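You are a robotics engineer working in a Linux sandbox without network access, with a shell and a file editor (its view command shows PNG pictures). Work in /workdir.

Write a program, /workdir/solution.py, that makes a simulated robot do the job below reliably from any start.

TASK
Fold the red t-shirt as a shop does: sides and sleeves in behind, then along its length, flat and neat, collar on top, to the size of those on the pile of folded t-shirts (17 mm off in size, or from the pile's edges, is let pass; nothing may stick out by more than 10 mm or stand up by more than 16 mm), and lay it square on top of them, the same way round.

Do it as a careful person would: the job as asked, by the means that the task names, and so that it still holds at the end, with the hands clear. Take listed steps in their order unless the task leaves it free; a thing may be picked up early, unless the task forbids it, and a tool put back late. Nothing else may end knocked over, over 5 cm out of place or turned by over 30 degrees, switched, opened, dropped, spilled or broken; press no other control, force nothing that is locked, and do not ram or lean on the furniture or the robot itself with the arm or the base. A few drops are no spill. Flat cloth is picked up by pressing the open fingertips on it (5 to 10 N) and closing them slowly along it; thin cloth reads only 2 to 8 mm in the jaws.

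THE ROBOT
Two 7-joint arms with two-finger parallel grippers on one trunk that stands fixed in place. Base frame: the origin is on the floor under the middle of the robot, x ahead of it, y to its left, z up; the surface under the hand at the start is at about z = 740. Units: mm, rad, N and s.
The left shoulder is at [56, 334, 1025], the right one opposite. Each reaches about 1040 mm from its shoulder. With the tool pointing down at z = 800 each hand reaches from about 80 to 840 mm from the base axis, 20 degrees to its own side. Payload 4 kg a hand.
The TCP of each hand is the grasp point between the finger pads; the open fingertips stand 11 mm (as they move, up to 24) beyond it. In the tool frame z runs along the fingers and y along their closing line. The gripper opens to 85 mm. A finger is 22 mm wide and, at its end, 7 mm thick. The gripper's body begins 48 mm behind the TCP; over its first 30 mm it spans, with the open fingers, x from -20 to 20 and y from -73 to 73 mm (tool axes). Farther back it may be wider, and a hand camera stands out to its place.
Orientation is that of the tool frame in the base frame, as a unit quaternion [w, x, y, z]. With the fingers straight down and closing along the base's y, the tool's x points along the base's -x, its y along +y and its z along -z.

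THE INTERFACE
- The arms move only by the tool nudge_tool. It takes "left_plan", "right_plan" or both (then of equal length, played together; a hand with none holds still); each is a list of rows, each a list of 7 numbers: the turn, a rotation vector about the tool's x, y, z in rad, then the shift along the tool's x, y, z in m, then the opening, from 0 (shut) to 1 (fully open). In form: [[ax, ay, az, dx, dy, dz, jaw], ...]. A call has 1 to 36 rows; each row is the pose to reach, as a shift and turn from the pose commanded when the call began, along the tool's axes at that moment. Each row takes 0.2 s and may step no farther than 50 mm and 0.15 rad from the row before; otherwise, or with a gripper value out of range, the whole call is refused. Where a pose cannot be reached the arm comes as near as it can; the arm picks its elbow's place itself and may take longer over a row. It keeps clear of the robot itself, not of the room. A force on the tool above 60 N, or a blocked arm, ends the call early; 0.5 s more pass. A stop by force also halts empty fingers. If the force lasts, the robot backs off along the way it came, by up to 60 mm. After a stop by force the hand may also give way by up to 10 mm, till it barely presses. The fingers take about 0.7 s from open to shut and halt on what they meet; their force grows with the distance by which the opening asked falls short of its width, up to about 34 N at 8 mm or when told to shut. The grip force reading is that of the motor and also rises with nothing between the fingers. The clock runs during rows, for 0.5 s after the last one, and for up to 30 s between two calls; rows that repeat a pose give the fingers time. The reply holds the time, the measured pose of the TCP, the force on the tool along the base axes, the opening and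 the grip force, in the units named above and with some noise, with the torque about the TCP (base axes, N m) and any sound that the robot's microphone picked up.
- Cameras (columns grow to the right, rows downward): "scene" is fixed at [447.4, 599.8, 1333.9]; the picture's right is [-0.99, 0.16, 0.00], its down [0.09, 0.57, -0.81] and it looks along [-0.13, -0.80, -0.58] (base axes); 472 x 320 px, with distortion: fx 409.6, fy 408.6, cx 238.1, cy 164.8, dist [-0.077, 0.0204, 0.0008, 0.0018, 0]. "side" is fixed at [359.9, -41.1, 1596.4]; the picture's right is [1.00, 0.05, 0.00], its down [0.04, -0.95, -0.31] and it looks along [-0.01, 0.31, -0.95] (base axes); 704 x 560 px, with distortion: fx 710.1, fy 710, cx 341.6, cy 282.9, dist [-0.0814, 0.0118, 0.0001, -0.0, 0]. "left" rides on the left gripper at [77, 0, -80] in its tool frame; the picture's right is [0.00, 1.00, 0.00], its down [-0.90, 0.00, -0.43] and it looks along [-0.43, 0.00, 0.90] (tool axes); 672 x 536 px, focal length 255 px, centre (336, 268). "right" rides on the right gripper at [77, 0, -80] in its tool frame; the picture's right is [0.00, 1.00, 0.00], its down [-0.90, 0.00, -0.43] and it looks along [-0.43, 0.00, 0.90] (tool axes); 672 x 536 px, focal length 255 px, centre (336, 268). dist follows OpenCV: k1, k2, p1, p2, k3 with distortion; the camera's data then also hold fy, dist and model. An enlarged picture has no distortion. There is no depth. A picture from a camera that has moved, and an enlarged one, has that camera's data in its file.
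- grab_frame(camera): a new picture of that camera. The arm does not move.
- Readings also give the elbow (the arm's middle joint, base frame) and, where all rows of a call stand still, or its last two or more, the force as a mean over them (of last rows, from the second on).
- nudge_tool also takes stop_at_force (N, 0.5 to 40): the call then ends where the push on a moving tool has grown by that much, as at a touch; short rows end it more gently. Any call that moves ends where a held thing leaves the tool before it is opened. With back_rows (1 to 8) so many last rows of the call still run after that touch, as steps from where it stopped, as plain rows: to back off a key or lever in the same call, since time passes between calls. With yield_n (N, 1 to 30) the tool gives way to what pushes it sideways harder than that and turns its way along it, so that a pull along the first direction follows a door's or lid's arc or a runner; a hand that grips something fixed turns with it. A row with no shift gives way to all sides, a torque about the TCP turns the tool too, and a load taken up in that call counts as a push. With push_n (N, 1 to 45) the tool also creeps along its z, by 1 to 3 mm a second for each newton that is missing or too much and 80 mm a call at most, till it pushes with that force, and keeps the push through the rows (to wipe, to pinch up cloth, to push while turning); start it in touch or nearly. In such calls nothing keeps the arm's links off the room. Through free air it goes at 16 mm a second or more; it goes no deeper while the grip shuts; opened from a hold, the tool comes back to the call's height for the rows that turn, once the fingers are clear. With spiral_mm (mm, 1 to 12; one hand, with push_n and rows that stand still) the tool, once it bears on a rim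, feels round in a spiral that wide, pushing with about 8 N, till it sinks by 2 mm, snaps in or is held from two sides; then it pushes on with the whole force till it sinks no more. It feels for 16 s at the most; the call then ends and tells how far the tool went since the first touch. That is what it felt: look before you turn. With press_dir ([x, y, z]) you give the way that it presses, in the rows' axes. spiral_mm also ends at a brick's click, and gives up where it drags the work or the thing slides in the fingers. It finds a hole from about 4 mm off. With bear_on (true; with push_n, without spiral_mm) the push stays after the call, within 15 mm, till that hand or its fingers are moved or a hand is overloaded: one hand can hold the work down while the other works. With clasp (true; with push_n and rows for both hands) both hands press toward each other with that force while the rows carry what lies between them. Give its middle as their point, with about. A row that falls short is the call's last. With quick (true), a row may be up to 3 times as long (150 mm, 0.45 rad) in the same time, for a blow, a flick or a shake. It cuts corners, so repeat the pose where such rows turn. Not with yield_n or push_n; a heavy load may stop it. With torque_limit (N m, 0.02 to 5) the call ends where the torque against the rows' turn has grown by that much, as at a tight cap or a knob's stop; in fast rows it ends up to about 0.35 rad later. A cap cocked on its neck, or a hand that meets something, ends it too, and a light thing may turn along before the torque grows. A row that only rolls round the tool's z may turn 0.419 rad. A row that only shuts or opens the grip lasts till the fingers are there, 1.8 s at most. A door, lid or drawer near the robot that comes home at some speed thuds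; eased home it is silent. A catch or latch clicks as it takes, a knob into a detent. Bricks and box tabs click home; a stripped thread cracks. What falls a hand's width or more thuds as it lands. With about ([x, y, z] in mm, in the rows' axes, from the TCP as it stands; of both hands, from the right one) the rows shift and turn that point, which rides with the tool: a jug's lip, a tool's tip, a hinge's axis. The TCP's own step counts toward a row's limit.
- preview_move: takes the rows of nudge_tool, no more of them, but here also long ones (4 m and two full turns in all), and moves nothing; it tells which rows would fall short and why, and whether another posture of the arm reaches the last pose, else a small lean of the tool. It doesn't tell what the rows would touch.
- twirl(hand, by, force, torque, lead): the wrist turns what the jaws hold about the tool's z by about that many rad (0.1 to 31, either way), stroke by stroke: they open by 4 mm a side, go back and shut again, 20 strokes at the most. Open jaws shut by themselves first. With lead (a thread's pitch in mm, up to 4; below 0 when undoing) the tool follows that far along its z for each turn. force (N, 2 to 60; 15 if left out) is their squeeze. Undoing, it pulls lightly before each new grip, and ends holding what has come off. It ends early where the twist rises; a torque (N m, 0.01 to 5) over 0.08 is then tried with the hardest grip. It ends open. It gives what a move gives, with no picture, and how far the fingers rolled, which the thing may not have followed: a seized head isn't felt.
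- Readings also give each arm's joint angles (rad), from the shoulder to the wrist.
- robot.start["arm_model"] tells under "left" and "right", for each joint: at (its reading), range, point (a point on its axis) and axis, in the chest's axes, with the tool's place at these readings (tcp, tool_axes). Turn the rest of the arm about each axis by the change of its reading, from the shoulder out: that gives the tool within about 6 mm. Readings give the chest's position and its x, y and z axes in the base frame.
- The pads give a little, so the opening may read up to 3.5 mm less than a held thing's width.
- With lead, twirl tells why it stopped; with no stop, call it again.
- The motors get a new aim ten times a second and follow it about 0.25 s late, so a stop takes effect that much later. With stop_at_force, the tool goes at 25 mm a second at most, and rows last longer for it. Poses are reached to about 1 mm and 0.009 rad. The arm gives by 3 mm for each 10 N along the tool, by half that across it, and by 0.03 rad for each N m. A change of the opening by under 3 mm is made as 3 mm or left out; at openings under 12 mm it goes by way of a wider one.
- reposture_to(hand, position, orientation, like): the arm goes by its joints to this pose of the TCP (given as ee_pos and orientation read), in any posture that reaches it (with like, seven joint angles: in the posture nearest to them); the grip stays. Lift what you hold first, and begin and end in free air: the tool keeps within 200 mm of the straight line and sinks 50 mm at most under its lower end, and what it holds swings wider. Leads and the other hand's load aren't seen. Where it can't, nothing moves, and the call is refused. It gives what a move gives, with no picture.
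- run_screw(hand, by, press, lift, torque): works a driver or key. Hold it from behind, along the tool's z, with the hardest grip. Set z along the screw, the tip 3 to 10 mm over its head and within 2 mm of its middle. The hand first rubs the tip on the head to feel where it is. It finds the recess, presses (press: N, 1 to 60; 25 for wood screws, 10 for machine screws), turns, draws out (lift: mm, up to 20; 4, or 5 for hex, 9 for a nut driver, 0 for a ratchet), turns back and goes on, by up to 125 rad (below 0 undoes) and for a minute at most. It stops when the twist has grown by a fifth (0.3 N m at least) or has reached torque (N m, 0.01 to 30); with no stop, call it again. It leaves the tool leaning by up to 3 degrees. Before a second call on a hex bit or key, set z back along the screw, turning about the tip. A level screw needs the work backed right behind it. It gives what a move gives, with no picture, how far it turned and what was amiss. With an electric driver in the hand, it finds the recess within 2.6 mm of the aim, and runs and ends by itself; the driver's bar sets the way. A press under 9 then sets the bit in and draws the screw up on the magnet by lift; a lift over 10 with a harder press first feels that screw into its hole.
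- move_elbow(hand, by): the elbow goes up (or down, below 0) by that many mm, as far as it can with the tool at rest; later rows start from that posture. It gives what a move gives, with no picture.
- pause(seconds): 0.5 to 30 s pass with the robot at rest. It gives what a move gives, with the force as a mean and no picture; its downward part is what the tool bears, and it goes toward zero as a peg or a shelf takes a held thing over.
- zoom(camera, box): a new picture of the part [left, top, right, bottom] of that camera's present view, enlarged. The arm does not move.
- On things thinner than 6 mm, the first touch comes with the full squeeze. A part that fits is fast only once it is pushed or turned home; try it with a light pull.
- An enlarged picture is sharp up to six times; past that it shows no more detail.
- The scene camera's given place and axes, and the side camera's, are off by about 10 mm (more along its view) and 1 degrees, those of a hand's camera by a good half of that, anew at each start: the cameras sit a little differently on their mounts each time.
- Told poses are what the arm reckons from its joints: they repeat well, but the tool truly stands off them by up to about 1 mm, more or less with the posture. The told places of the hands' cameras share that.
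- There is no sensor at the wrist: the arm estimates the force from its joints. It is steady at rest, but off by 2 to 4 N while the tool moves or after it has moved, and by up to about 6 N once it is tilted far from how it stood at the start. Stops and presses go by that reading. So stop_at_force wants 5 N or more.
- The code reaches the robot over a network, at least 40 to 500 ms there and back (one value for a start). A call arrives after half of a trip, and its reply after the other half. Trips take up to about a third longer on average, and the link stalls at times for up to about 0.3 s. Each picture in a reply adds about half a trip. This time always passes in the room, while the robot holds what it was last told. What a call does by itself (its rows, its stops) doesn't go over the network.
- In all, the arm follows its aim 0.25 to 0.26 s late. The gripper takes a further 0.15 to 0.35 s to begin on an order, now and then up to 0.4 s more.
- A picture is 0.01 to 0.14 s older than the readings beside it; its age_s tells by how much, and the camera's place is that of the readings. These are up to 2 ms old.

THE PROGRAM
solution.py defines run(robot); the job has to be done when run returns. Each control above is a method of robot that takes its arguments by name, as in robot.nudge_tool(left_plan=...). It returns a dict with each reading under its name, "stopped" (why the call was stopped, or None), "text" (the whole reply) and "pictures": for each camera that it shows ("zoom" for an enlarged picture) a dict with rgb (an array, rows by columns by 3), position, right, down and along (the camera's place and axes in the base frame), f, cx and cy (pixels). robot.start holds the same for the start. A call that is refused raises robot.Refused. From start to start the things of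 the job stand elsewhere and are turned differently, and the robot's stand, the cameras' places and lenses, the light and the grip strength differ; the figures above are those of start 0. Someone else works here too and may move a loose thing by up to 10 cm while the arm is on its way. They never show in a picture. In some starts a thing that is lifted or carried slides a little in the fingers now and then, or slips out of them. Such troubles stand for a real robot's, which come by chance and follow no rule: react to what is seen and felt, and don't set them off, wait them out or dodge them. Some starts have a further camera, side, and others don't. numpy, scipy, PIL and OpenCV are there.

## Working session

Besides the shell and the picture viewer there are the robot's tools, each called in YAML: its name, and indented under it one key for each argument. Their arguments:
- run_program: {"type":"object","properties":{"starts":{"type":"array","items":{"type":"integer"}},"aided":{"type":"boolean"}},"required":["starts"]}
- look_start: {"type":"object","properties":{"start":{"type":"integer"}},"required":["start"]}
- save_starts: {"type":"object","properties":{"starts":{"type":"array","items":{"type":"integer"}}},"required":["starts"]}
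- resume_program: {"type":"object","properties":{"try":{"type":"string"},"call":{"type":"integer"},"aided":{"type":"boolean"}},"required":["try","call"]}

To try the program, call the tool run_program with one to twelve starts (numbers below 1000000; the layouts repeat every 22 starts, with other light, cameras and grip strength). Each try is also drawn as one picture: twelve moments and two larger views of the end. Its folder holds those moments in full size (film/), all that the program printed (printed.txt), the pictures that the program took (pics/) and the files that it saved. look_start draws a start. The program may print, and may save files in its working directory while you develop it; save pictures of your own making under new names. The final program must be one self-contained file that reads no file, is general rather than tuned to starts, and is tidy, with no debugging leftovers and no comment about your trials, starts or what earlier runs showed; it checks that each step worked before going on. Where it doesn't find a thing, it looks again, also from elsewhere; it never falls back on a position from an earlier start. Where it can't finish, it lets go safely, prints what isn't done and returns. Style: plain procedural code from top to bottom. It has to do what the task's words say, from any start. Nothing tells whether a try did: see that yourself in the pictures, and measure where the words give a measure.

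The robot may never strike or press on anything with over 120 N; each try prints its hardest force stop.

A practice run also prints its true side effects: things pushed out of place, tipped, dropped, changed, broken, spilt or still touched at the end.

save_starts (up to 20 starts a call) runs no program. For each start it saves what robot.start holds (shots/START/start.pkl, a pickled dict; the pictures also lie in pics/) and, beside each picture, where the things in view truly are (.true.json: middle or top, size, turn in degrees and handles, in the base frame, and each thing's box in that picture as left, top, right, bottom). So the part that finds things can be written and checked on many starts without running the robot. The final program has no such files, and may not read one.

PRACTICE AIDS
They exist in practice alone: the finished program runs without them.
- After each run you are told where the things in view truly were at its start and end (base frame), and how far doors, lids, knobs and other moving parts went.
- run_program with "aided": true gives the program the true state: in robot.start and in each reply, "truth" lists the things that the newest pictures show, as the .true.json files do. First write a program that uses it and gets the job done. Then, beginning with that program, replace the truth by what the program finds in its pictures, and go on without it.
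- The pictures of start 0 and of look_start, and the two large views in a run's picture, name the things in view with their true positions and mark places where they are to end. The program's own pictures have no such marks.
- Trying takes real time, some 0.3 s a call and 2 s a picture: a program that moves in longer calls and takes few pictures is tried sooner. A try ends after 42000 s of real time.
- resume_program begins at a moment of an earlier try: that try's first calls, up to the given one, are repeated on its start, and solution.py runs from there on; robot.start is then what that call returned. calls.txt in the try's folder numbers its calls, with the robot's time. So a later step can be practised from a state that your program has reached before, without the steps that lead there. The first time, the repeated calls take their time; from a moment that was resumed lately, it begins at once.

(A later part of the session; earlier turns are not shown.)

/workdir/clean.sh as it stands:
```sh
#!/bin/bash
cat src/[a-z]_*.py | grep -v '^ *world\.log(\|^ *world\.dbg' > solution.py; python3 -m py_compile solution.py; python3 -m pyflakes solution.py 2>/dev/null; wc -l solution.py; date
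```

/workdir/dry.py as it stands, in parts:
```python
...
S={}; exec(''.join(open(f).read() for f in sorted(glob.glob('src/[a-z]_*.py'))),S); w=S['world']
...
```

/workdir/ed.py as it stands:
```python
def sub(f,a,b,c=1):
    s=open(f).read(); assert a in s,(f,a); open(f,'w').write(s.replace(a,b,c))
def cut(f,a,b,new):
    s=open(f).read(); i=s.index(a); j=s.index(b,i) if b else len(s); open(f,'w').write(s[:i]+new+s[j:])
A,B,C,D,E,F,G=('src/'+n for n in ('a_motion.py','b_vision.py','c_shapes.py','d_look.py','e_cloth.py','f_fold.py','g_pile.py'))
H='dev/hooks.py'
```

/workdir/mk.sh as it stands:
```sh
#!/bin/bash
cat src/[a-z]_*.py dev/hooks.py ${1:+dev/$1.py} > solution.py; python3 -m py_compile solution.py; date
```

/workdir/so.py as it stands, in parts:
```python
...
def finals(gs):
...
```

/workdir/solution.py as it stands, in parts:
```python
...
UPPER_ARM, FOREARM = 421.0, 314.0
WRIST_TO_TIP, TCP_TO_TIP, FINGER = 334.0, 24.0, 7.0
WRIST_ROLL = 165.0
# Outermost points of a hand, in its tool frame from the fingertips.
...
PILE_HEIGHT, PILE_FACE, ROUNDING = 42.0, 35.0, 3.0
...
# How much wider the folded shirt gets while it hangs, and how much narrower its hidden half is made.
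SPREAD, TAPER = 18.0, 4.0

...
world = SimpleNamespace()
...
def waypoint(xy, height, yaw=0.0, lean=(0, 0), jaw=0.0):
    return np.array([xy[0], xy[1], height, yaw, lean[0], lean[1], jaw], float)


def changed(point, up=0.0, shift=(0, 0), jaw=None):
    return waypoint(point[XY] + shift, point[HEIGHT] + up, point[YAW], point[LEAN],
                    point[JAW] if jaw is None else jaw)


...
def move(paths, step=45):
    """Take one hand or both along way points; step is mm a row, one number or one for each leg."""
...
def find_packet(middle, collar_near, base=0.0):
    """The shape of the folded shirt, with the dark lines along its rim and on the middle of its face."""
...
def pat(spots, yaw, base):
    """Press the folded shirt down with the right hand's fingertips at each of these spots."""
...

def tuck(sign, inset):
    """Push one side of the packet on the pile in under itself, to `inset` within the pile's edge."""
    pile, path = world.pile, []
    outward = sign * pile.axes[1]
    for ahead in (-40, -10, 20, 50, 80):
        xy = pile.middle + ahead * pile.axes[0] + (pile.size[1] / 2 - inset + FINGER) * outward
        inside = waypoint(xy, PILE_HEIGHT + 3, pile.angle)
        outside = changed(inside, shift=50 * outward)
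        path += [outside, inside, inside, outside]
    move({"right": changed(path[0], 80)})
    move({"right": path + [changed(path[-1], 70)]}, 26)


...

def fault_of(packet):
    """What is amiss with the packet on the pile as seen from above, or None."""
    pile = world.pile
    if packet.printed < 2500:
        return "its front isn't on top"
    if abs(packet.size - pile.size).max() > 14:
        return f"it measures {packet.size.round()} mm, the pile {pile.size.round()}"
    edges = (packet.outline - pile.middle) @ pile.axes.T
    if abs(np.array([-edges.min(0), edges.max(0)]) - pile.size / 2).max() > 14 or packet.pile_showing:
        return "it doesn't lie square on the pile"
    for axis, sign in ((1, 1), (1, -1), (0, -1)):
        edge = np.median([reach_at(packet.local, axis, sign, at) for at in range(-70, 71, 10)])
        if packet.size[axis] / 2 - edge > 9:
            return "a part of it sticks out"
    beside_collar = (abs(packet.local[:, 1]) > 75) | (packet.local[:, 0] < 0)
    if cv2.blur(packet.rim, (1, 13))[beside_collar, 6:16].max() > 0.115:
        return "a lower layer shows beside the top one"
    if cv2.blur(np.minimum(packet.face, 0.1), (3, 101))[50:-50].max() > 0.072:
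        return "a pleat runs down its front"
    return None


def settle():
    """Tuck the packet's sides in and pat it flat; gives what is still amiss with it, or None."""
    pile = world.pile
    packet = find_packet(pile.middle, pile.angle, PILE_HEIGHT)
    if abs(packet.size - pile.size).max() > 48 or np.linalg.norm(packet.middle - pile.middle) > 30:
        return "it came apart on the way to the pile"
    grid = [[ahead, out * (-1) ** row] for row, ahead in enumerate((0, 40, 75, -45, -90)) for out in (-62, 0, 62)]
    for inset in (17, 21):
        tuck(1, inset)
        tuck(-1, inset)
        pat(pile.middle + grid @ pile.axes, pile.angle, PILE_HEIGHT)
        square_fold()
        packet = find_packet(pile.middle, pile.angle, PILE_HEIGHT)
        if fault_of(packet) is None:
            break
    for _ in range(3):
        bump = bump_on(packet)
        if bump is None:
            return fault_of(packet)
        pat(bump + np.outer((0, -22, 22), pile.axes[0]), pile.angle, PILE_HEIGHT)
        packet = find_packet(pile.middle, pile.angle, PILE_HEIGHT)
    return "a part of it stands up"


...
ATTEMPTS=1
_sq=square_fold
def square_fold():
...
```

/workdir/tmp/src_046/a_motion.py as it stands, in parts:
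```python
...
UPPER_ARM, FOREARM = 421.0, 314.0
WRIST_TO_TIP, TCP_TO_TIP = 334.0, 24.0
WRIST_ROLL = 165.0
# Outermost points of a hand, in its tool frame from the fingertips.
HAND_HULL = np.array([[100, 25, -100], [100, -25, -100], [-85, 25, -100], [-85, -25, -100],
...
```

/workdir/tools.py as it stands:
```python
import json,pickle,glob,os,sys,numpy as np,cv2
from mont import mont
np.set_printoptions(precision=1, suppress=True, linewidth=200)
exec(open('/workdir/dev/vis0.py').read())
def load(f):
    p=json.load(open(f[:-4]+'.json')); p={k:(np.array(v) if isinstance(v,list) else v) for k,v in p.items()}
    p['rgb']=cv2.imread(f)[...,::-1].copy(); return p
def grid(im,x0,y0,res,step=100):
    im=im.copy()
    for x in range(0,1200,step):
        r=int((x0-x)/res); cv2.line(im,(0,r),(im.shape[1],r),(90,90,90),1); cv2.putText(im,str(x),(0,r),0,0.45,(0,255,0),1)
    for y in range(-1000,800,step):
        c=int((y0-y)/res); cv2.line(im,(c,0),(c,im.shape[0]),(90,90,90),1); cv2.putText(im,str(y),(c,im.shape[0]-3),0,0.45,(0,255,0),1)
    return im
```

View /workdir/tmp/m.jpg

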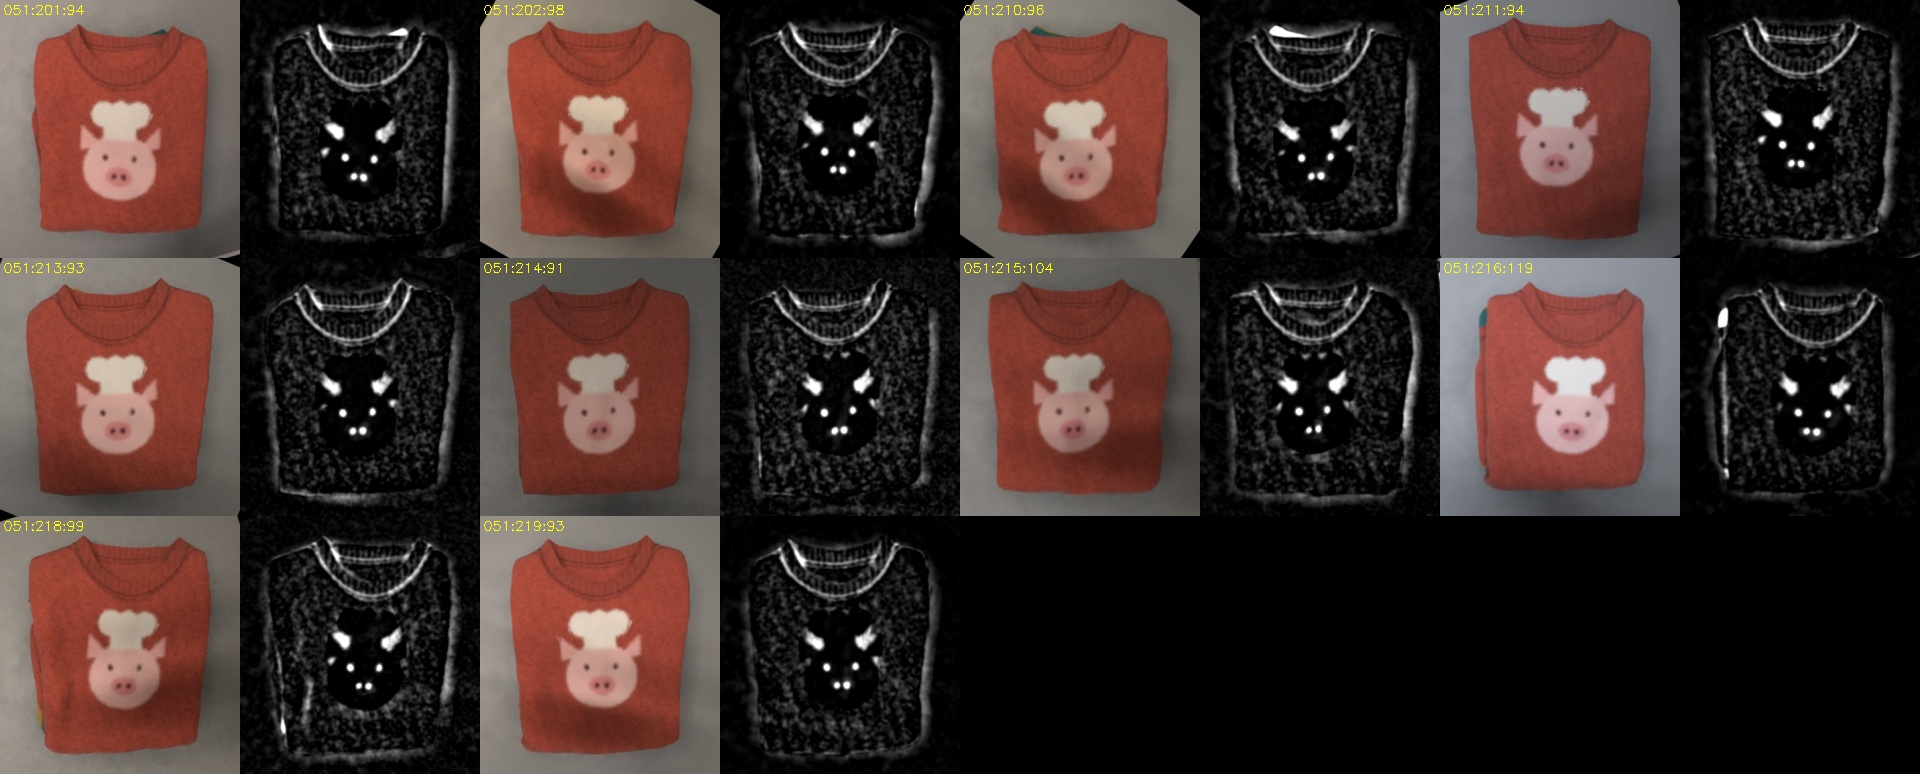

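View /workdir/tmp/m2.jpg

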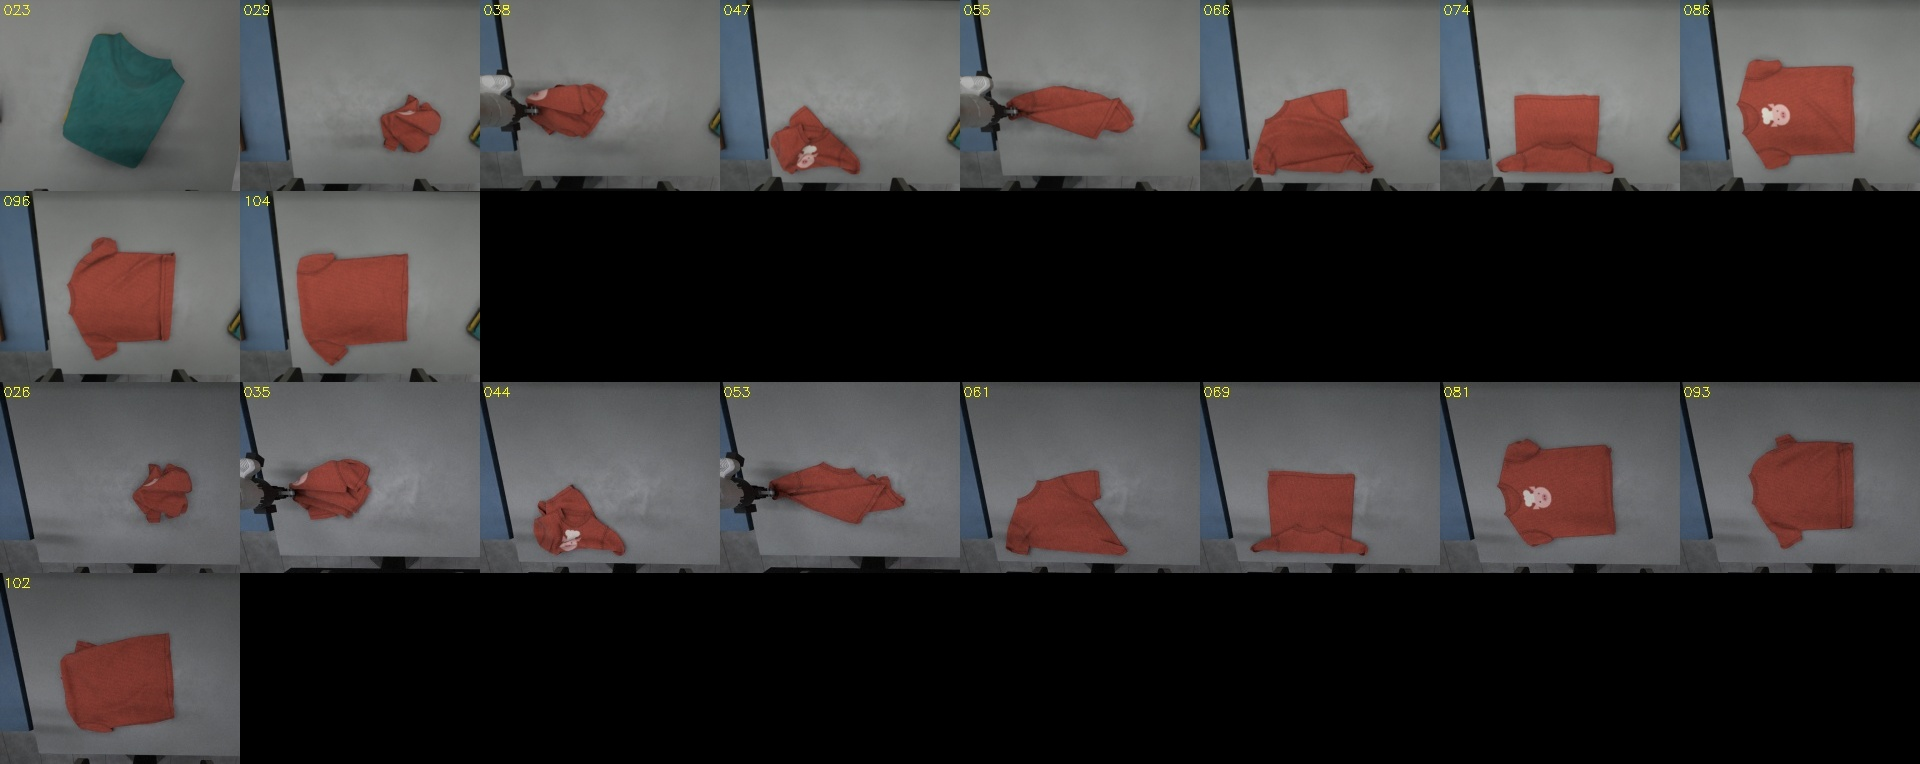

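```bash
cd /workdir && for d in runs/051*; do echo $d $(grep truth $d/printed.txt | tail -7 | sed -E 's/^\[[0-9]+ ([0-9]+)s.*top ([0-9]+).*/\1:\2/'); done; cat > tmp/e.py <<'EOF'
from ed import *
cut(G,'def tuck(','def fault_of(','''def push_in(spots, outward, jaw):
    """Bring the right hand's fingers to each spot from outside, just over the top of the pile."""
    path = []
    for spot in spots:
        inside = waypoint(world.pile.middle + spot @ world.pile.axes, PILE_HEIGHT + 3, world.pile.angle, jaw=jaw)
        outside = changed(inside, shift=outward)
        path += [outside, inside, inside, outside]
    move({"right": changed(path[0], 80)})
    move({"right": path + [changed(path[-1], 70)]}, 26)


def tidy_up(side_inset, fold_inset):
    """Tuck the sides of the packet on the pile in under it, pat it flat and push its fold square."""
    pile = world.pile
    for sign in (1, -1):
        out = sign * (pile.size[1] / 2 - side_inset + FINGER_THICKNESS)
        push_in([[ahead, out] for ahead in (-40, -10, 20, 50, 80)], 50 * sign * pile.axes[1], 0)
    grid = [[ahead, out * (-1) ** row] for row, ahead in enumerate((0, 40, 75, -45, -90)) for out in (-62, 0, 62)]
    pat(pile.middle + grid @ pile.axes, pile.angle, PILE_HEIGHT)
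    behind = pile.size[0] / 2 - fold_inset + FINGER_WIDTH / 2
    push_in([[-behind, -50], [-behind, 50]], -40 * pile.axes[0], 0.5)


''')
cut(G,'    grid = [[ahead, out * (-1) ** row] for row, ahead in enumerate((0, 40, 75, -45, -90)) for out in (-62, 0, 62)]\n    for inset','        packet = find_packet(pile.middle','''    for insets in ((19, 11), (23, 17)):
        tidy_up(*insets)
''')
sub(G,'''"""Tuck the packet's sides in and pat it flat; gives what is still amiss with it, or None."""''','''"""Tidy the packet on the pile; gives what is still amiss with it, or None."""''')
sub(G,'''    if abs(np.array([-edges.min(0), edges.max(0)]) - pile.size / 2).max() > 14 or packet.pile_showing:
''','''    overhangs = np.array([-edges.min(0), edges.max(0)]) - pile.size / 2
    if overhangs.max() > 10 or overhangs.min() < -14 or packet.pile_showing:
''')
sub(A,'''WRIST_TO_TIP, TCP_TO_TIP, FINGER = 334.0, 24.0, 7.0
''','''WRIST_TO_TIP, TCP_TO_TIP = 334.0, 24.0
FINGER_WIDTH, FINGER_THICKNESS = 22.0, 7.0
''')
sub(A,'SPREAD, TAPER = 18.0','SPREAD, TAPER = 16.0')
cut(H,'_sq=square_fold','_next=','')
EOF
python3 tmp/e.py; ./mk.sh; timeout 550 python3 dry.py 2>&1 | grep -c None; ./clean.sh; sed -n '/^def push_in/,/^def lay_on_pile/p' solution.py
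```

```text
runs/051_start201 220:817 267:812 268:812 270:812 281:812 282:812 284:812
runs/051_start202 275:820 328:814 330:814 334:814 347:814 349:814 352:814
runs/051_start210 247:817 298:809 300:809 303:809 315:812 317:812 320:812
runs/051_start211 247:820 299:812 300:812 302:812 313:813 315:813 316:813
runs/051_start212 97:790 121:786 146:770 171:767 207:772 244:773 274:766
runs/051_start213 244:819 291:810 293:810 296:810 308:810 309:810 311:810
runs/051_start214 223:818 274:811 276:811 278:811 287:811 289:811 291:811
runs/051_start215 261:819 316:811 317:811 320:811 331:811 332:811 335:811
runs/051_start216 337:815 387:814 390:814 392:814 402:815 404:815 406:815
runs/051_start217 89:784 112:787 132:764 155:769 187:773 227:771 250:767
runs/051_start218 266:818 323:814 325:814 328:814 339:814 341:814 343:814
runs/051_start219 228:824 275:813 277:813 278:813 288:816 289:816 291:816
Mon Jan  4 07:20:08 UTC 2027
22
1221 solution.py
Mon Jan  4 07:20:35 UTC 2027
def push_in(spots, outward, jaw):
    """Bring the right hand's fingers to each spot from outside, just over the top of the pile."""
    path = []
    for spot in spots:
        inside = waypoint(world.pile.middle + spot @ world.pile.axes, PILE_HEIGHT + 3, world.pile.angle, jaw=jaw)
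        outside = changed(inside, shift=outward)
        path += [outside, inside, inside, outside]
    move({"right": changed(path[0], 80)})
    move({"right": path + [changed(path[-1], 70)]}, 26)


def tidy_up(side_inset, fold_inset):
    """Tuck the sides of the packet on the pile in under it, pat it flat and push its fold square."""
    pile = world.pile
    for sign in (1, -1):
        out = sign * (pile.size[1] / 2 - side_inset + FINGER_THICKNESS)
        push_in([[ahead, out] for ahead in (-40, -10, 20, 50, 80)], 50 * sign * pile.axes[1], 0)
    grid = [[ahead, out * (-1) ** row] for row, ahead in enumerate((0, 40, 75, -45, -90)) for out in (-62, 0, 62)]
    pat(pile.middle + grid @ pile.axes, pile.angle, PILE_HEIGHT)
    behind = pile.size[0] / 2 - fold_inset + FINGER_WIDTH / 2
    push_in([[-behind, -50], [-behind, 50]], -40 * pile.axes[0], 0.5)


def fault_of(packet):
    """What is amiss with the packet on the pile as seen from above, or None."""
    pile = world.pile
    if packet.printed < 2500:
        return "its front isn't on top"
    if abs(packet.size - pile.size).max() > 14:
        return f"it measures {packet.size.round()} mm, the pile {pile.size.round()}"
    edges = (packet.outline - pile.middle) @ pile.axes.T
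    overhangs = np.array([-edges.min(0), edges.max(0)]) - pile.size / 2
    if overhangs.max() > 10 or overhangs.min() < -14 or packet.pile_showing:
        return "it doesn't lie square on the pile"
    for axis, sign in ((1, 1), (1, -1), (0, -1)):
        edge = np.median([reach_at(packet.local, axis, sign, at) for at in range(-70, 71, 10)])
        if packet.size[axis] / 2 - edge > 9:
            return "a part of it sticks out"
    beside_collar = (abs(packet.local[:, 1]) > 75) | (packet.local[:, 0] < 0)
    if cv2.blur(packet.rim, (1, 13))[beside_collar, 6:16].max() > 0.115:
        return "a lower layer shows beside the top one"
    if cv2.blur(np.minimum(packet.face, 0.1), (3, 101))[50:-50].max() > 0.072:
        return "a pleat runs down its front"
    return None


def settle():
    """Tidy the packet on the pile; gives what is still amiss with it, or None."""
    pile = world.pile
    packet = find_packet(pile.middle, pile.angle, PILE_HEIGHT)
    if abs(packet.size - pile.size).max() > 48 or np.linalg.norm(packet.middle - pile.middle) > 30:
        return "it came apart on the way to the pile"
    for insets in ((19, 11), (23, 17)):
        tidy_up(*insets)
        packet = find_packet(pile.middle, pile.angle, PILE_HEIGHT)
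        if fault_of(packet) is None:
            break
    for _ in range(3):
        bump = bump_on(packet)
        if bump is None:
            return fault_of(packet)
        pat(bump + np.outer((0, -22, 22), pile.axes[0]), pile.angle, PILE_HEIGHT)
        packet = find_packet(pile.middle, pile.angle, PILE_HEIGHT)
    return "a part of it stands up"


def lay_on_pile(packet):
```

```bash
cd /workdir && cat > tmp/e.py <<'EOF'
from ed import *
cut(G,'def tidy_up(','def fault_of(','''def overhangs(packet):
    """How far the packet reaches beyond the pile's edges: at its fold, on the right, at its collar, on the left."""
    edges = (packet.outline - world.pile.middle) @ world.pile.axes.T
    return np.ravel([-edges.min(0), edges.max(0)] - world.pile.size / 2)


def tidy_up(inset):
    """Tuck the packet's sides in to `inset` within the pile's, pat it flat and square its fold; gives the packet."""
    pile = world.pile
    for sign in (1, -1):
        out = sign * (pile.size[1] / 2 - inset + FINGER_THICKNESS)
        push_in([[ahead, out] for ahead in (-40, -10, 20, 50, 80)], 50 * sign * pile.axes[1], 0)
    grid = [[ahead, out * (-1) ** row] for row, ahead in enumerate((0, 40, 75, -45, -90)) for out in (-62, 0, 62)]
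    pat(pile.middle + grid @ pile.axes, pile.angle, PILE_HEIGHT)
    packet = find_packet(pile.middle, pile.angle, PILE_HEIGHT)
    if overhangs(packet)[0] < 6:
        return packet
    behind = pile.size[0] / 2 - 0.7 * inset + FINGER_WIDTH / 2
    push_in([[-behind, -50], [-behind, 50]], -40 * pile.axes[0], 0.5)
    return find_packet(pile.middle, pile.angle, PILE_HEIGHT)


''')
cut(G,'''    edges = (packet.outline - pile.middle) @ pile.axes.T
    overhangs =''',''' or packet.pile_showing''','''    if overhangs(packet).max() > 10 or overhangs(packet).min() < -14''')
cut(G,'    for insets in (','        if fault_of(packet) is None','''    for inset in (19, 23):
        packet = tidy_up(inset)
''')
EOF
python3 tmp/e.py; cat > tmp/e2.py <<'EOF'
from so import *
for n,s,k in finals(['049*','051*']):
    print(n,S['overhangs'](k).round(),S['fault_of'](k),k.size.round())
EOF
python3 tmp/e2.py; sed -i 's/overhangs(packet)\[0\] < 6/overhangs(packet)[0] < -60/' src/g_pile.py; ./mk.sh; timeout 550 python3 dry.py 2>&1 | grep -c None; sed -i 's/overhangs(packet)\[0\] < -60/overhangs(packet)[0] < 6/' src/g_pile.py; ./clean.sh; grep -n "overhangs" solution.py; cp -r src tmp/src_052;  python3 -c "print([(s,s%22) for s in [*range(452,462),463,466]])"
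```

```text
049:104:97 [ 5.  4. -4.  3.] None [229. 195.]
049:113:86 [ 1.  3.  2. -5.] None [228. 185.]
049:118:88 [5. 0. 6. 4.] None [238. 191.]
049:138:87 [ 6.  6. -6. -2.] None [228. 191.]
049:143:84 [2. 1. 2. 1.] None [230. 189.]
049:147:83 [ 8.  8. -3. -6.] None [236. 191.]
049:152:90 [ 2.  5.  0. -5.] None [231. 188.]
049:154:87 [ 6.  7. -9.  0.] None [229. 198.]
049:155:105 [ 3.  2.  1. -4.] a pleat runs down its front [234. 187.]
049:156:84 [ 2. -1.  1.  2.] None [228. 188.]
049:158:89 [ 8.  7.  3. -2.] None [238. 192.]
049:168:97 [ 3.  8.  6. -4.] None [234. 190.]
051:201:94 [ 2.  0. -7.  0.] None [223. 189.]
051:202:98 [1. 1. 3. 9.] None [230. 198.]
051:210:96 [ 5.  0. -5.  1.] None [227. 189.]
051:211:94 [1. 2. 7. 3.] None [236. 194.]
051:213:93 [0. 7. 2. 5.] None [231. 200.]
051:214:91 [-2.  8.  3. -3.] None [231. 192.]
051:215:104 [-2.  5.  4.  3.] None [230. 197.]
051:216:119 [-2.  0. -0. -3.] a lower layer shows beside the top one [222. 182.]
051:218:99 [-5. 12.  9. -5.] it doesn't lie square on the pile [232. 195.]
051:219:93 [-1.  1.  8.  3.] None [233. 192.]
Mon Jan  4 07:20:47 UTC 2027
22
1228 solution.py
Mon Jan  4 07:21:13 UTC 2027
1108:def overhangs(packet):
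1123:    if overhangs(packet)[0] < 6:
1137:    if overhangs(packet).max() > 10 or overhangs(packet).min() < -14 or packet.pile_showing:
[(452, 12), (453, 13), (454, 14), (455, 15), (456, 16), (457, 17), (458, 18), (459, 19), (460, 20), (461, 21), (463, 1), (466, 4)]
```

run_program:
  starts: [452,453,454,455,456,457,458,459,460,461,463,466]
  aided: false

```text
start 452: the program ran to its end; ended at 300 s after 100 calls; force stops 0; side effects: none; picture: runs/052_start452/film.png
truly, at the start (base frame, mm): red t-shirt middle [518.0, -172.0, 762.0], its own corners (two of the hem, then the upper outer ends) [[467.0, -166.0, 745.0], [487.0, -162.0, 742.0], [540.0, -237.0, 741.0], [456.0, -75.0, 741.0]], the middle of its top edge [576.0, -141.0, 742.0], 23% lying open; folded teal t-shirt middle [465.0, -430.0, 771.0], turned -58.0 degrees; folded yellow t-shirt middle [470.0, -425.0, 750.0], turned -60.0 degrees
truly, at the end (base frame, mm): red t-shirt middle [457.0, -434.0, 793.0], its own corners (two of the hem, then the upper outer ends) [[515.0, -339.0, 785.0], [565.0, -445.0, 785.0], [503.0, -451.0, 798.0], [468.0, -376.0, 790.0]], the middle of its top edge [551.0, -369.0, 783.0], 28% lying open; folded teal t-shirt middle [465.0, -430.0, 771.0], turned -58.0 degrees; folded yellow t-shirt middle [470.0, -425.0, 750.0], turned -60.0 degrees
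The red shirt lies folded on the pile.

start 453: the program ran to its end; ended at 309 s after 98 calls; force stops 0; side effects: none; picture: runs/052_start453/film.png
truly, at the start (base frame, mm): red t-shirt middle [618.0, -124.0, 762.0], its own corners (two of the hem, then the upper outer ends) [[566.0, -124.0, 745.0], [586.0, -117.0, 742.0], [648.0, -186.0, 741.0], [545.0, -35.0, 741.0]], the middle of its top edge [672.0, -87.0, 742.0], 23% lying open; folded teal t-shirt middle [545.0, -408.0, 771.0], turned -113.0 degrees; folded yellow t-shirt middle [554.0, -404.0, 750.0], turned -116.0 degrees
truly, at the end (base frame, mm): red t-shirt middle [540.0, -404.0, 792.0], its own corners (two of the hem, then the upper outer ends) [[636.0, -411.0, 787.0], [610.0, -469.0, 786.0], [548.0, -485.0, 792.0], [585.0, -404.0, 788.0]], the middle of its top edge [648.0, -443.0, 783.0], 29% lying open; folded teal t-shirt middle [545.0, -408.0, 771.0], turned -113.0 degrees; folded yellow t-shirt middle [554.0, -404.0, 750.0], turned -116.0 degrees
The red shirt lies folded on the pile.

start 454: the program ran to its end; ended at 389 s after 111 calls; force stops 0; side effects: none; picture: runs/052_start454/film.png
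truly, at the start (base frame, mm): red t-shirt middle [494.0, -371.0, 762.0], its own corners (two of the hem, then the upper outer ends) [[442.0, -364.0, 745.0], [463.0, -360.0, 742.0], [515.0, -437.0, 741.0], [434.0, -273.0, 741.0]], the middle of its top edge [552.0, -342.0, 742.0], 23% lying open; folded teal t-shirt middle [497.0, -727.0, 771.0], turned -115.0 degrees; folded yellow t-shirt middle [506.0, -722.0, 750.0], turned -118.0 degrees
truly, at the end (base frame, mm): red t-shirt middle [482.0, -712.0, 794.0], its own corners (two of the hem, then the upper outer ends) [[609.0, -674.0, 786.0], [563.0, -790.0, 788.0], [515.0, -738.0, 787.0], [490.0, -748.0, 798.0]], the middle of its top edge [589.0, -746.0, 783.0], 27% lying open; folded teal t-shirt middle [492.0, -713.0, 771.0], turned -109.0 degrees; folded yellow t-shirt middle [508.0, -711.0, 750.0], turned -106.0 degrees
The red shirt lies folded on the pile.

start 455: the program ran to its end; ended at 352 s after 115 calls; force stops 0; side effects: none; picture: runs/052_start455/film.png
truly, at the start (base frame, mm): red t-shirt middle [523.0, -53.0, 762.0], its own corners (two of the hem, then the upper outer ends) [[471.0, -54.0, 745.0], [491.0, -47.0, 742.0], [554.0, -114.0, 741.0], [448.0, 35.0, 741.0]], the middle of its top edge [576.0, -15.0, 742.0], 23% lying open; folded teal t-shirt middle [611.0, -383.0, 771.0], turned -68.0 degrees; folded yellow t-shirt middle [619.0, -375.0, 750.0], turned -71.0 degrees
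truly, at the end (base frame, mm): red t-shirt middle [608.0, -390.0, 793.0], its own corners (two of the hem, then the upper outer ends) [[666.0, -300.0, 787.0], [705.0, -398.0, 786.0], [648.0, -414.0, 792.0], [631.0, -371.0, 789.0]], the middle of its top edge [724.0, -359.0, 783.0], 29% lying open; folded teal t-shirt middle [611.0, -383.0, 771.0], turned -68.0 degrees; folded yellow t-shirt middle [619.0, -375.0, 750.0], turned -71.0 degrees
The red shirt lies folded on the pile.

start 456: the program ran to its end; ended at 310 s after 95 calls; force stops 0; side effects: none; picture: runs/052_start456/film.png
truly, at the start (base frame, mm): red t-shirt middle [627.0, -117.0, 762.0], its own corners (two of the hem, then the upper outer ends) [[577.0, -129.0, 745.0], [594.0, -118.0, 742.0], [671.0, -169.0, 741.0], [534.0, -49.0, 741.0]], the middle of its top edge [670.0, -67.0, 742.0], 23% lying open; folded teal t-shirt middle [664.0, -405.0, 771.0], turned -92.0 degrees; folded yellow t-shirt middle [674.0, -403.0, 750.0], turned -94.0 degrees
truly, at the end (base frame, mm): red t-shirt middle [658.0, -406.0, 794.0], its own corners (two of the hem, then the upper outer ends) [[740.0, -353.0, 785.0], [734.0, -476.0, 783.0], [696.0, -462.0, 800.0], [673.0, -359.0, 791.0]], the middle of its top edge [775.0, -407.0, 783.0], 29% lying open; folded teal t-shirt middle [664.0, -405.0, 771.0], turned -92.0 degrees; folded yellow t-shirt middle [674.0, -403.0, 750.0], turned -94.0 degrees
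The red shirt lies folded on the pile.

start 457: the program ran to its end; ended at 332 s after 102 calls; force stops 0; side effects: none; picture: runs/052_start457/film.png
truly, at the start (base frame, mm): red t-shirt middle [586.0, -8.0, 762.0], its own corners (two of the hem, then the upper outer ends) [[535.0, -19.0, 745.0], [553.0, -9.0, 742.0], [629.0, -61.0, 741.0], [494.0, 62.0, 741.0]], the middle of its top edge [630.0, 41.0, 742.0], 23% lying open; folded teal t-shirt middle [537.0, -431.0, 771.0], turned -97.0 degrees; folded yellow t-shirt middle [547.0, -435.0, 750.0], turned -100.0 degrees
truly, at the end (base frame, mm): red t-shirt middle [529.0, -433.0, 793.0], its own corners (two of the hem, then the upper outer ends) [[614.0, -421.0, 786.0], [589.0, -506.0, 791.0], [536.0, -482.0, 795.0], [561.0, -408.0, 798.0]], the middle of its top edge [645.0, -440.0, 783.0], 29% lying open; folded teal t-shirt middle [537.0, -431.0, 771.0], turned -97.0 degrees; folded yellow t-shirt middle [547.0, -435.0, 750.0], turned -100.0 degrees
The red shirt lies folded on the pile.

start 458: the program ran to its end; ended at 337 s after 103 calls; force stops 0; side effects: none; picture: runs/052_start458/film.png
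truly, at the start (base frame, mm): red t-shirt middle [658.0, -118.0, 762.0], its own corners (two of the hem, then the upper outer ends) [[606.0, -125.0, 745.0], [625.0, -116.0, 742.0], [696.0, -174.0, 741.0], [571.0, -41.0, 741.0]], the middle of its top edge [705.0, -73.0, 742.0], 23% lying open
truly, at the end (base frame, mm): red t-shirt middle [627.0, -461.0, 794.0], its own corners (two of the hem, then the upper outer ends) [[707.0, -399.0, 789.0], [719.0, -495.0, 786.0], [679.0, -504.0, 796.0], [642.0, -434.0, 787.0]], the middle of its top edge [732.0, -430.0, 783.0], 27% lying open; folded teal t-shirt middle [636.0, -457.0, 771.0], turned -79.0 degrees; folded yellow t-shirt middle [647.0, -445.0, 750.0], turned -82.0 degrees
The red shirt lies folded on the pile.

start 459: the program ran to its end; ended at 302 s after 101 calls; force stops 0; side effects: none; picture: runs/052_start459/film.png
truly, at the start (base frame, mm): red t-shirt middle [548.0, -81.0, 762.0], its own corners (two of the hem, then the upper outer ends) [[498.0, -94.0, 745.0], [516.0, -83.0, 742.0], [593.0, -132.0, 741.0], [454.0, -14.0, 741.0]], the middle of its top edge [590.0, -30.0, 742.0], 23% lying open; folded teal t-shirt middle [566.0, -488.0, 771.0], turned -83.0 degrees; folded yellow t-shirt middle [578.0, -478.0, 750.0], turned -85.0 degrees
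truly, at the end (base frame, mm): red t-shirt middle [560.0, -491.0, 793.0], its own corners (two of the hem, then the upper outer ends) [[639.0, -438.0, 788.0], [662.0, -539.0, 787.0], [609.0, -548.0, 796.0], [557.0, -464.0, 789.0]], the middle of its top edge [672.0, -463.0, 783.0], 29% lying open; folded teal t-shirt middle [566.0, -488.0, 771.0], turned -83.0 degrees; folded yellow t-shirt middle [578.0, -478.0, 750.0], turned -85.0 degrees
The red shirt lies folded on the pile.

start 460: the program ran to its end; ended at 317 s after 103 calls; force stops 0; side effects: none; picture: runs/052_start460/film.png
truly, at the start (base frame, mm): red t-shirt middle [562.0, 15.0, 762.0], its own corners (two of the hem, then the upper outer ends) [[513.0, -2.0, 745.0], [529.0, 10.0, 742.0], [610.0, -34.0, 741.0], [463.0, 74.0, 741.0]], the middle of its top edge [600.0, 68.0, 742.0], 23% lying open; folded teal t-shirt middle [526.0, -443.0, 771.0], turned -106.0 degrees; folded yellow t-shirt middle [536.0, -443.0, 750.0], turned -108.0 degrees
truly, at the end (base frame, mm): red t-shirt middle [523.0, -443.0, 793.0], its own corners (two of the hem, then the upper outer ends) [[625.0, -428.0, 789.0], [586.0, -525.0, 787.0], [549.0, -500.0, 799.0], [559.0, -404.0, 791.0]], the middle of its top edge [634.0, -469.0, 783.0], 28% lying open; folded teal t-shirt middle [526.0, -443.0, 771.0], turned -106.0 degrees; folded yellow t-shirt middle [536.0, -443.0, 750.0], turned -108.0 degrees
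The red shirt lies folded on the pile.

start 461: the program ran to its end; ended at 281 s after 98 calls; force stops 0; side effects: none; picture: runs/052_start461/film.png
truly, at the start (base frame, mm): red t-shirt middle [579.0, 23.0, 762.0], its own corners (two of the hem, then the upper outer ends) [[529.0, 36.0, 745.0], [549.0, 37.0, 742.0], [593.0, -44.0, 741.0], [529.0, 127.0, 741.0]], the middle of its top edge [640.0, 46.0, 742.0], 23% lying open; folded teal t-shirt middle [572.0, -369.0, 771.0], turned -81.0 degrees; folded yellow t-shirt middle [583.0, -358.0, 750.0], turned -84.0 degrees
truly, at the end (base frame, mm): red t-shirt middle [568.0, -372.0, 793.0], its own corners (two of the hem, then the upper outer ends) [[648.0, -324.0, 785.0], [660.0, -412.0, 786.0], [591.0, -361.0, 787.0], [588.0, -353.0, 797.0]], the middle of its top edge [683.0, -354.0, 783.0], 29% lying open; folded teal t-shirt middle [572.0, -369.0, 771.0], turned -81.0 degrees; folded yellow t-shirt middle [583.0, -358.0, 750.0], turned -84.0 degrees
The red shirt lies folded on the pile.

start 463: the program ran to its end; ended at 903 s after 274 calls; force stops 0; side effects: none; picture: runs/052_start463/film.png
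truly, at the start (base frame, mm): red t-shirt middle [601.0, -105.0, 762.0], its own corners (two of the hem, then the upper outer ends) [[549.0, -112.0, 745.0], [567.0, -103.0, 742.0], [639.0, -161.0, 741.0], [515.0, -28.0, 741.0]], the middle of its top edge [648.0, -60.0, 742.0], 23% lying open; folded teal t-shirt middle [638.0, -524.0, 771.0], turned -69.0 degrees; folded yellow t-shirt middle [646.0, -516.0, 750.0], turned -71.0 degrees
truly, at the end (base frame, mm): red t-shirt middle [620.0, -529.0, 793.0], its own corners (two of the hem, then the upper outer ends) [[706.0, -454.0, 788.0], [734.0, -557.0, 789.0], [686.0, -553.0, 788.0], [596.0, -491.0, 791.0]], the middle of its top edge [713.0, -482.0, 784.0], 27% lying open; folded teal t-shirt middle [638.0, -524.0, 771.0], turned -69.0 degrees; folded yellow t-shirt middle [646.0, -516.0, 750.0], turned -71.0 degrees
Not right yet: it measures [227. 204.] mm, the pile [229. 189.]
The red shirt lies folded on the pile.

start 466: the program ran to its end; ended at 310 s after 109 calls; force stops 0; side effects: none; picture: runs/052_start466/film.png
truly, at the start (base frame, mm): red t-shirt middle [546.0, -129.0, 762.0], its own corners (two of the hem, then the upper outer ends) [[499.0, -152.0, 745.0], [514.0, -137.0, 742.0], [600.0, -171.0, 741.0], [440.0, -82.0, 741.0]], the middle of its top edge [577.0, -71.0, 742.0], 22% lying open; folded teal t-shirt middle [576.0, -537.0, 771.0], turned -62.0 degrees; folded yellow t-shirt middle [583.0, -532.0, 750.0], turned -65.0 degrees
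truly, at the end (base frame, mm): red t-shirt middle [561.0, -547.0, 794.0], its own corners (two of the hem, then the upper outer ends) [[626.0, -470.0, 786.0], [661.0, -562.0, 785.0], [608.0, -583.0, 791.0], [549.0, -501.0, 793.0]], the middle of its top edge [657.0, -490.0, 783.0], 27% lying open; folded teal t-shirt middle [576.0, -537.0, 771.0], turned -62.0 degrees; folded yellow t-shirt middle [583.0, -532.0, 750.0], turned -65.0 degrees
The red shirt lies folded on the pile.
```

```bash
cd /workdir; ls runs/052_start452/pics | wc -l; cmp solution.py runs/052_start452/solution.py && echo same; python3 chk.py '052*' 454=492,-713,-109
```

```text
52
same
452 L12 size [235. 195.] edges over pile (fold,right,collar,left) [4. 0. 4. 5.] turn 1.9 thick med/max 20.0 30 pleat 0.048
453 L13 size [234. 191.] edges over pile (fold,right,collar,left) [-1. -0.  5.  2.] turn -0.5 thick med/max 18.0 26 pleat 0.040
454 L14 size [230. 190.] edges over pile (fold,right,collar,left) [-1.  1.  2.  1.] turn 0.9 thick med/max 22.0 32 pleat 0.053
455 L15 size [233. 191.] edges over pile (fold,right,collar,left) [ 1.  7.  3. -5.] turn -0.1 thick med/max 18.0 26 pleat 0.042
456 L16 size [234. 196.] edges over pile (fold,right,collar,left) [ 5.  6. -2.  0.] turn -1.3 thick med/max 22.0 34 pleat 0.071
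457 L17 size [230. 199.] edges over pile (fold,right,collar,left) [1. 6. 2. 3.] turn 1.3 thick med/max 22.0 28 pleat 0.044
458 L18 size [231. 193.] edges over pile (fold,right,collar,left) [ 4.  4. -1.  1.] turn 0.6 thick med/max 24.0 34 pleat 0.048
459 L19 size [240. 198.] edges over pile (fold,right,collar,left) [4. 6. 8. 2.] turn 0.6 thick med/max 20.0 26 pleat 0.048
460 L20 size [231. 193.] edges over pile (fold,right,collar,left) [-4. -1.  8.  7.] turn 2.6 thick med/max 18.0 26 pleat 0.050
461 L21 size [235. 196.] edges over pile (fold,right,collar,left) [-0.  7.  5. -1.] turn -1.3 thick med/max 20.0 28 pleat 0.045
463 L1 size [228. 191.] edges over pile (fold,right,collar,left) [ 10.   4. -15.  -1.] turn -2.9 thick med/max 22.0 28 pleat 0.051
466 L4 size [225. 191.] edges over pile (fold,right,collar,left) [ 2.  3. -7. -0.] turn -0.4 thick med/max 22.0 28 pleat 0.049
```

View /workdir/tmp/m.jpg

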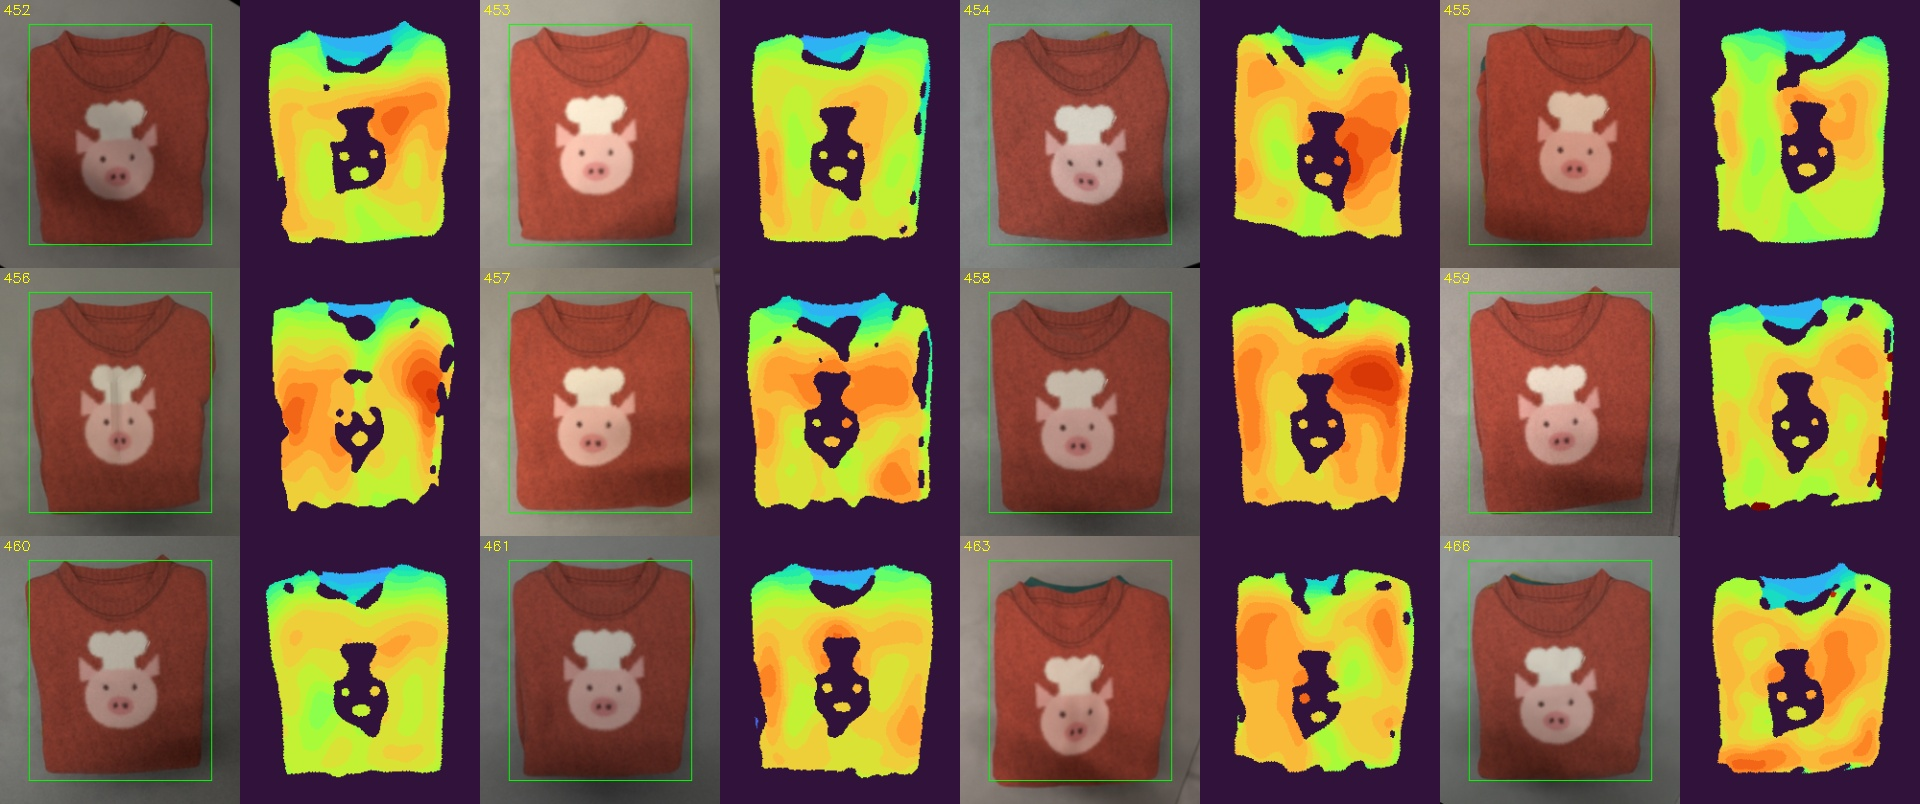

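```bash
cd /workdir && cat > tmp/e.py <<'EOF'
from ed import *
sub(G,'.max() > 0.072:','.max() > 0.065:')
sub(G,'overhangs(packet).min() < -14','overhangs(packet).min() < -11')
EOF
python3 tmp/e.py; ./clean.sh; cp -r src tmp/src_053; diff solution.py runs/052_start452/solution.py; grep -n -i "truth\|open(\|world.log\|dbg\|trial\|debug" solution.py; grep -n "#" solution.py | grep -v -- "-----"; awk 'length>120' solution.py; python3 -c "print([(s,s%22) for s in range(506,518)])"
```

```text
1228 solution.py
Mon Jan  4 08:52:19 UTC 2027
1137c1137
<     if overhangs(packet).max() > 10 or overhangs(packet).min() < -11 or packet.pile_showing:
---
>     if overhangs(packet).max() > 10 or overhangs(packet).min() < -14 or packet.pile_showing:
1146c1146
<     if cv2.blur(np.minimum(packet.face, 0.1), (3, 101))[50:-50].max() > 0.065:
---
>     if cv2.blur(np.minimum(packet.face, 0.1), (3, 101))[50:-50].max() > 0.072:
20:# Outermost points of a hand, in its tool frame from the fingertips.
24:# The pile's top, the mean height of its rounded face, and how much wider than it is a shirt looks.
26:# The flat shirt as (distance down from the neck, distance across from its middle).
33:# How the hands take the hanging packet down onto the pile: (ahead of its middle, over its top, their slant).
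38:# Cloth that the bend of a fold and the pinch take up.
40:# How much wider the folded shirt gets while it hangs, and how much narrower its hidden half is made.
43:# A way point is [x, y, height of the fingertips over the table, yaw, lean x, lean y, jaw].
[(506, 0), (507, 1), (508, 2), (509, 3), (510, 4), (511, 5), (512, 6), (513, 7), (514, 8), (515, 9), (516, 10), (517, 11)]
```

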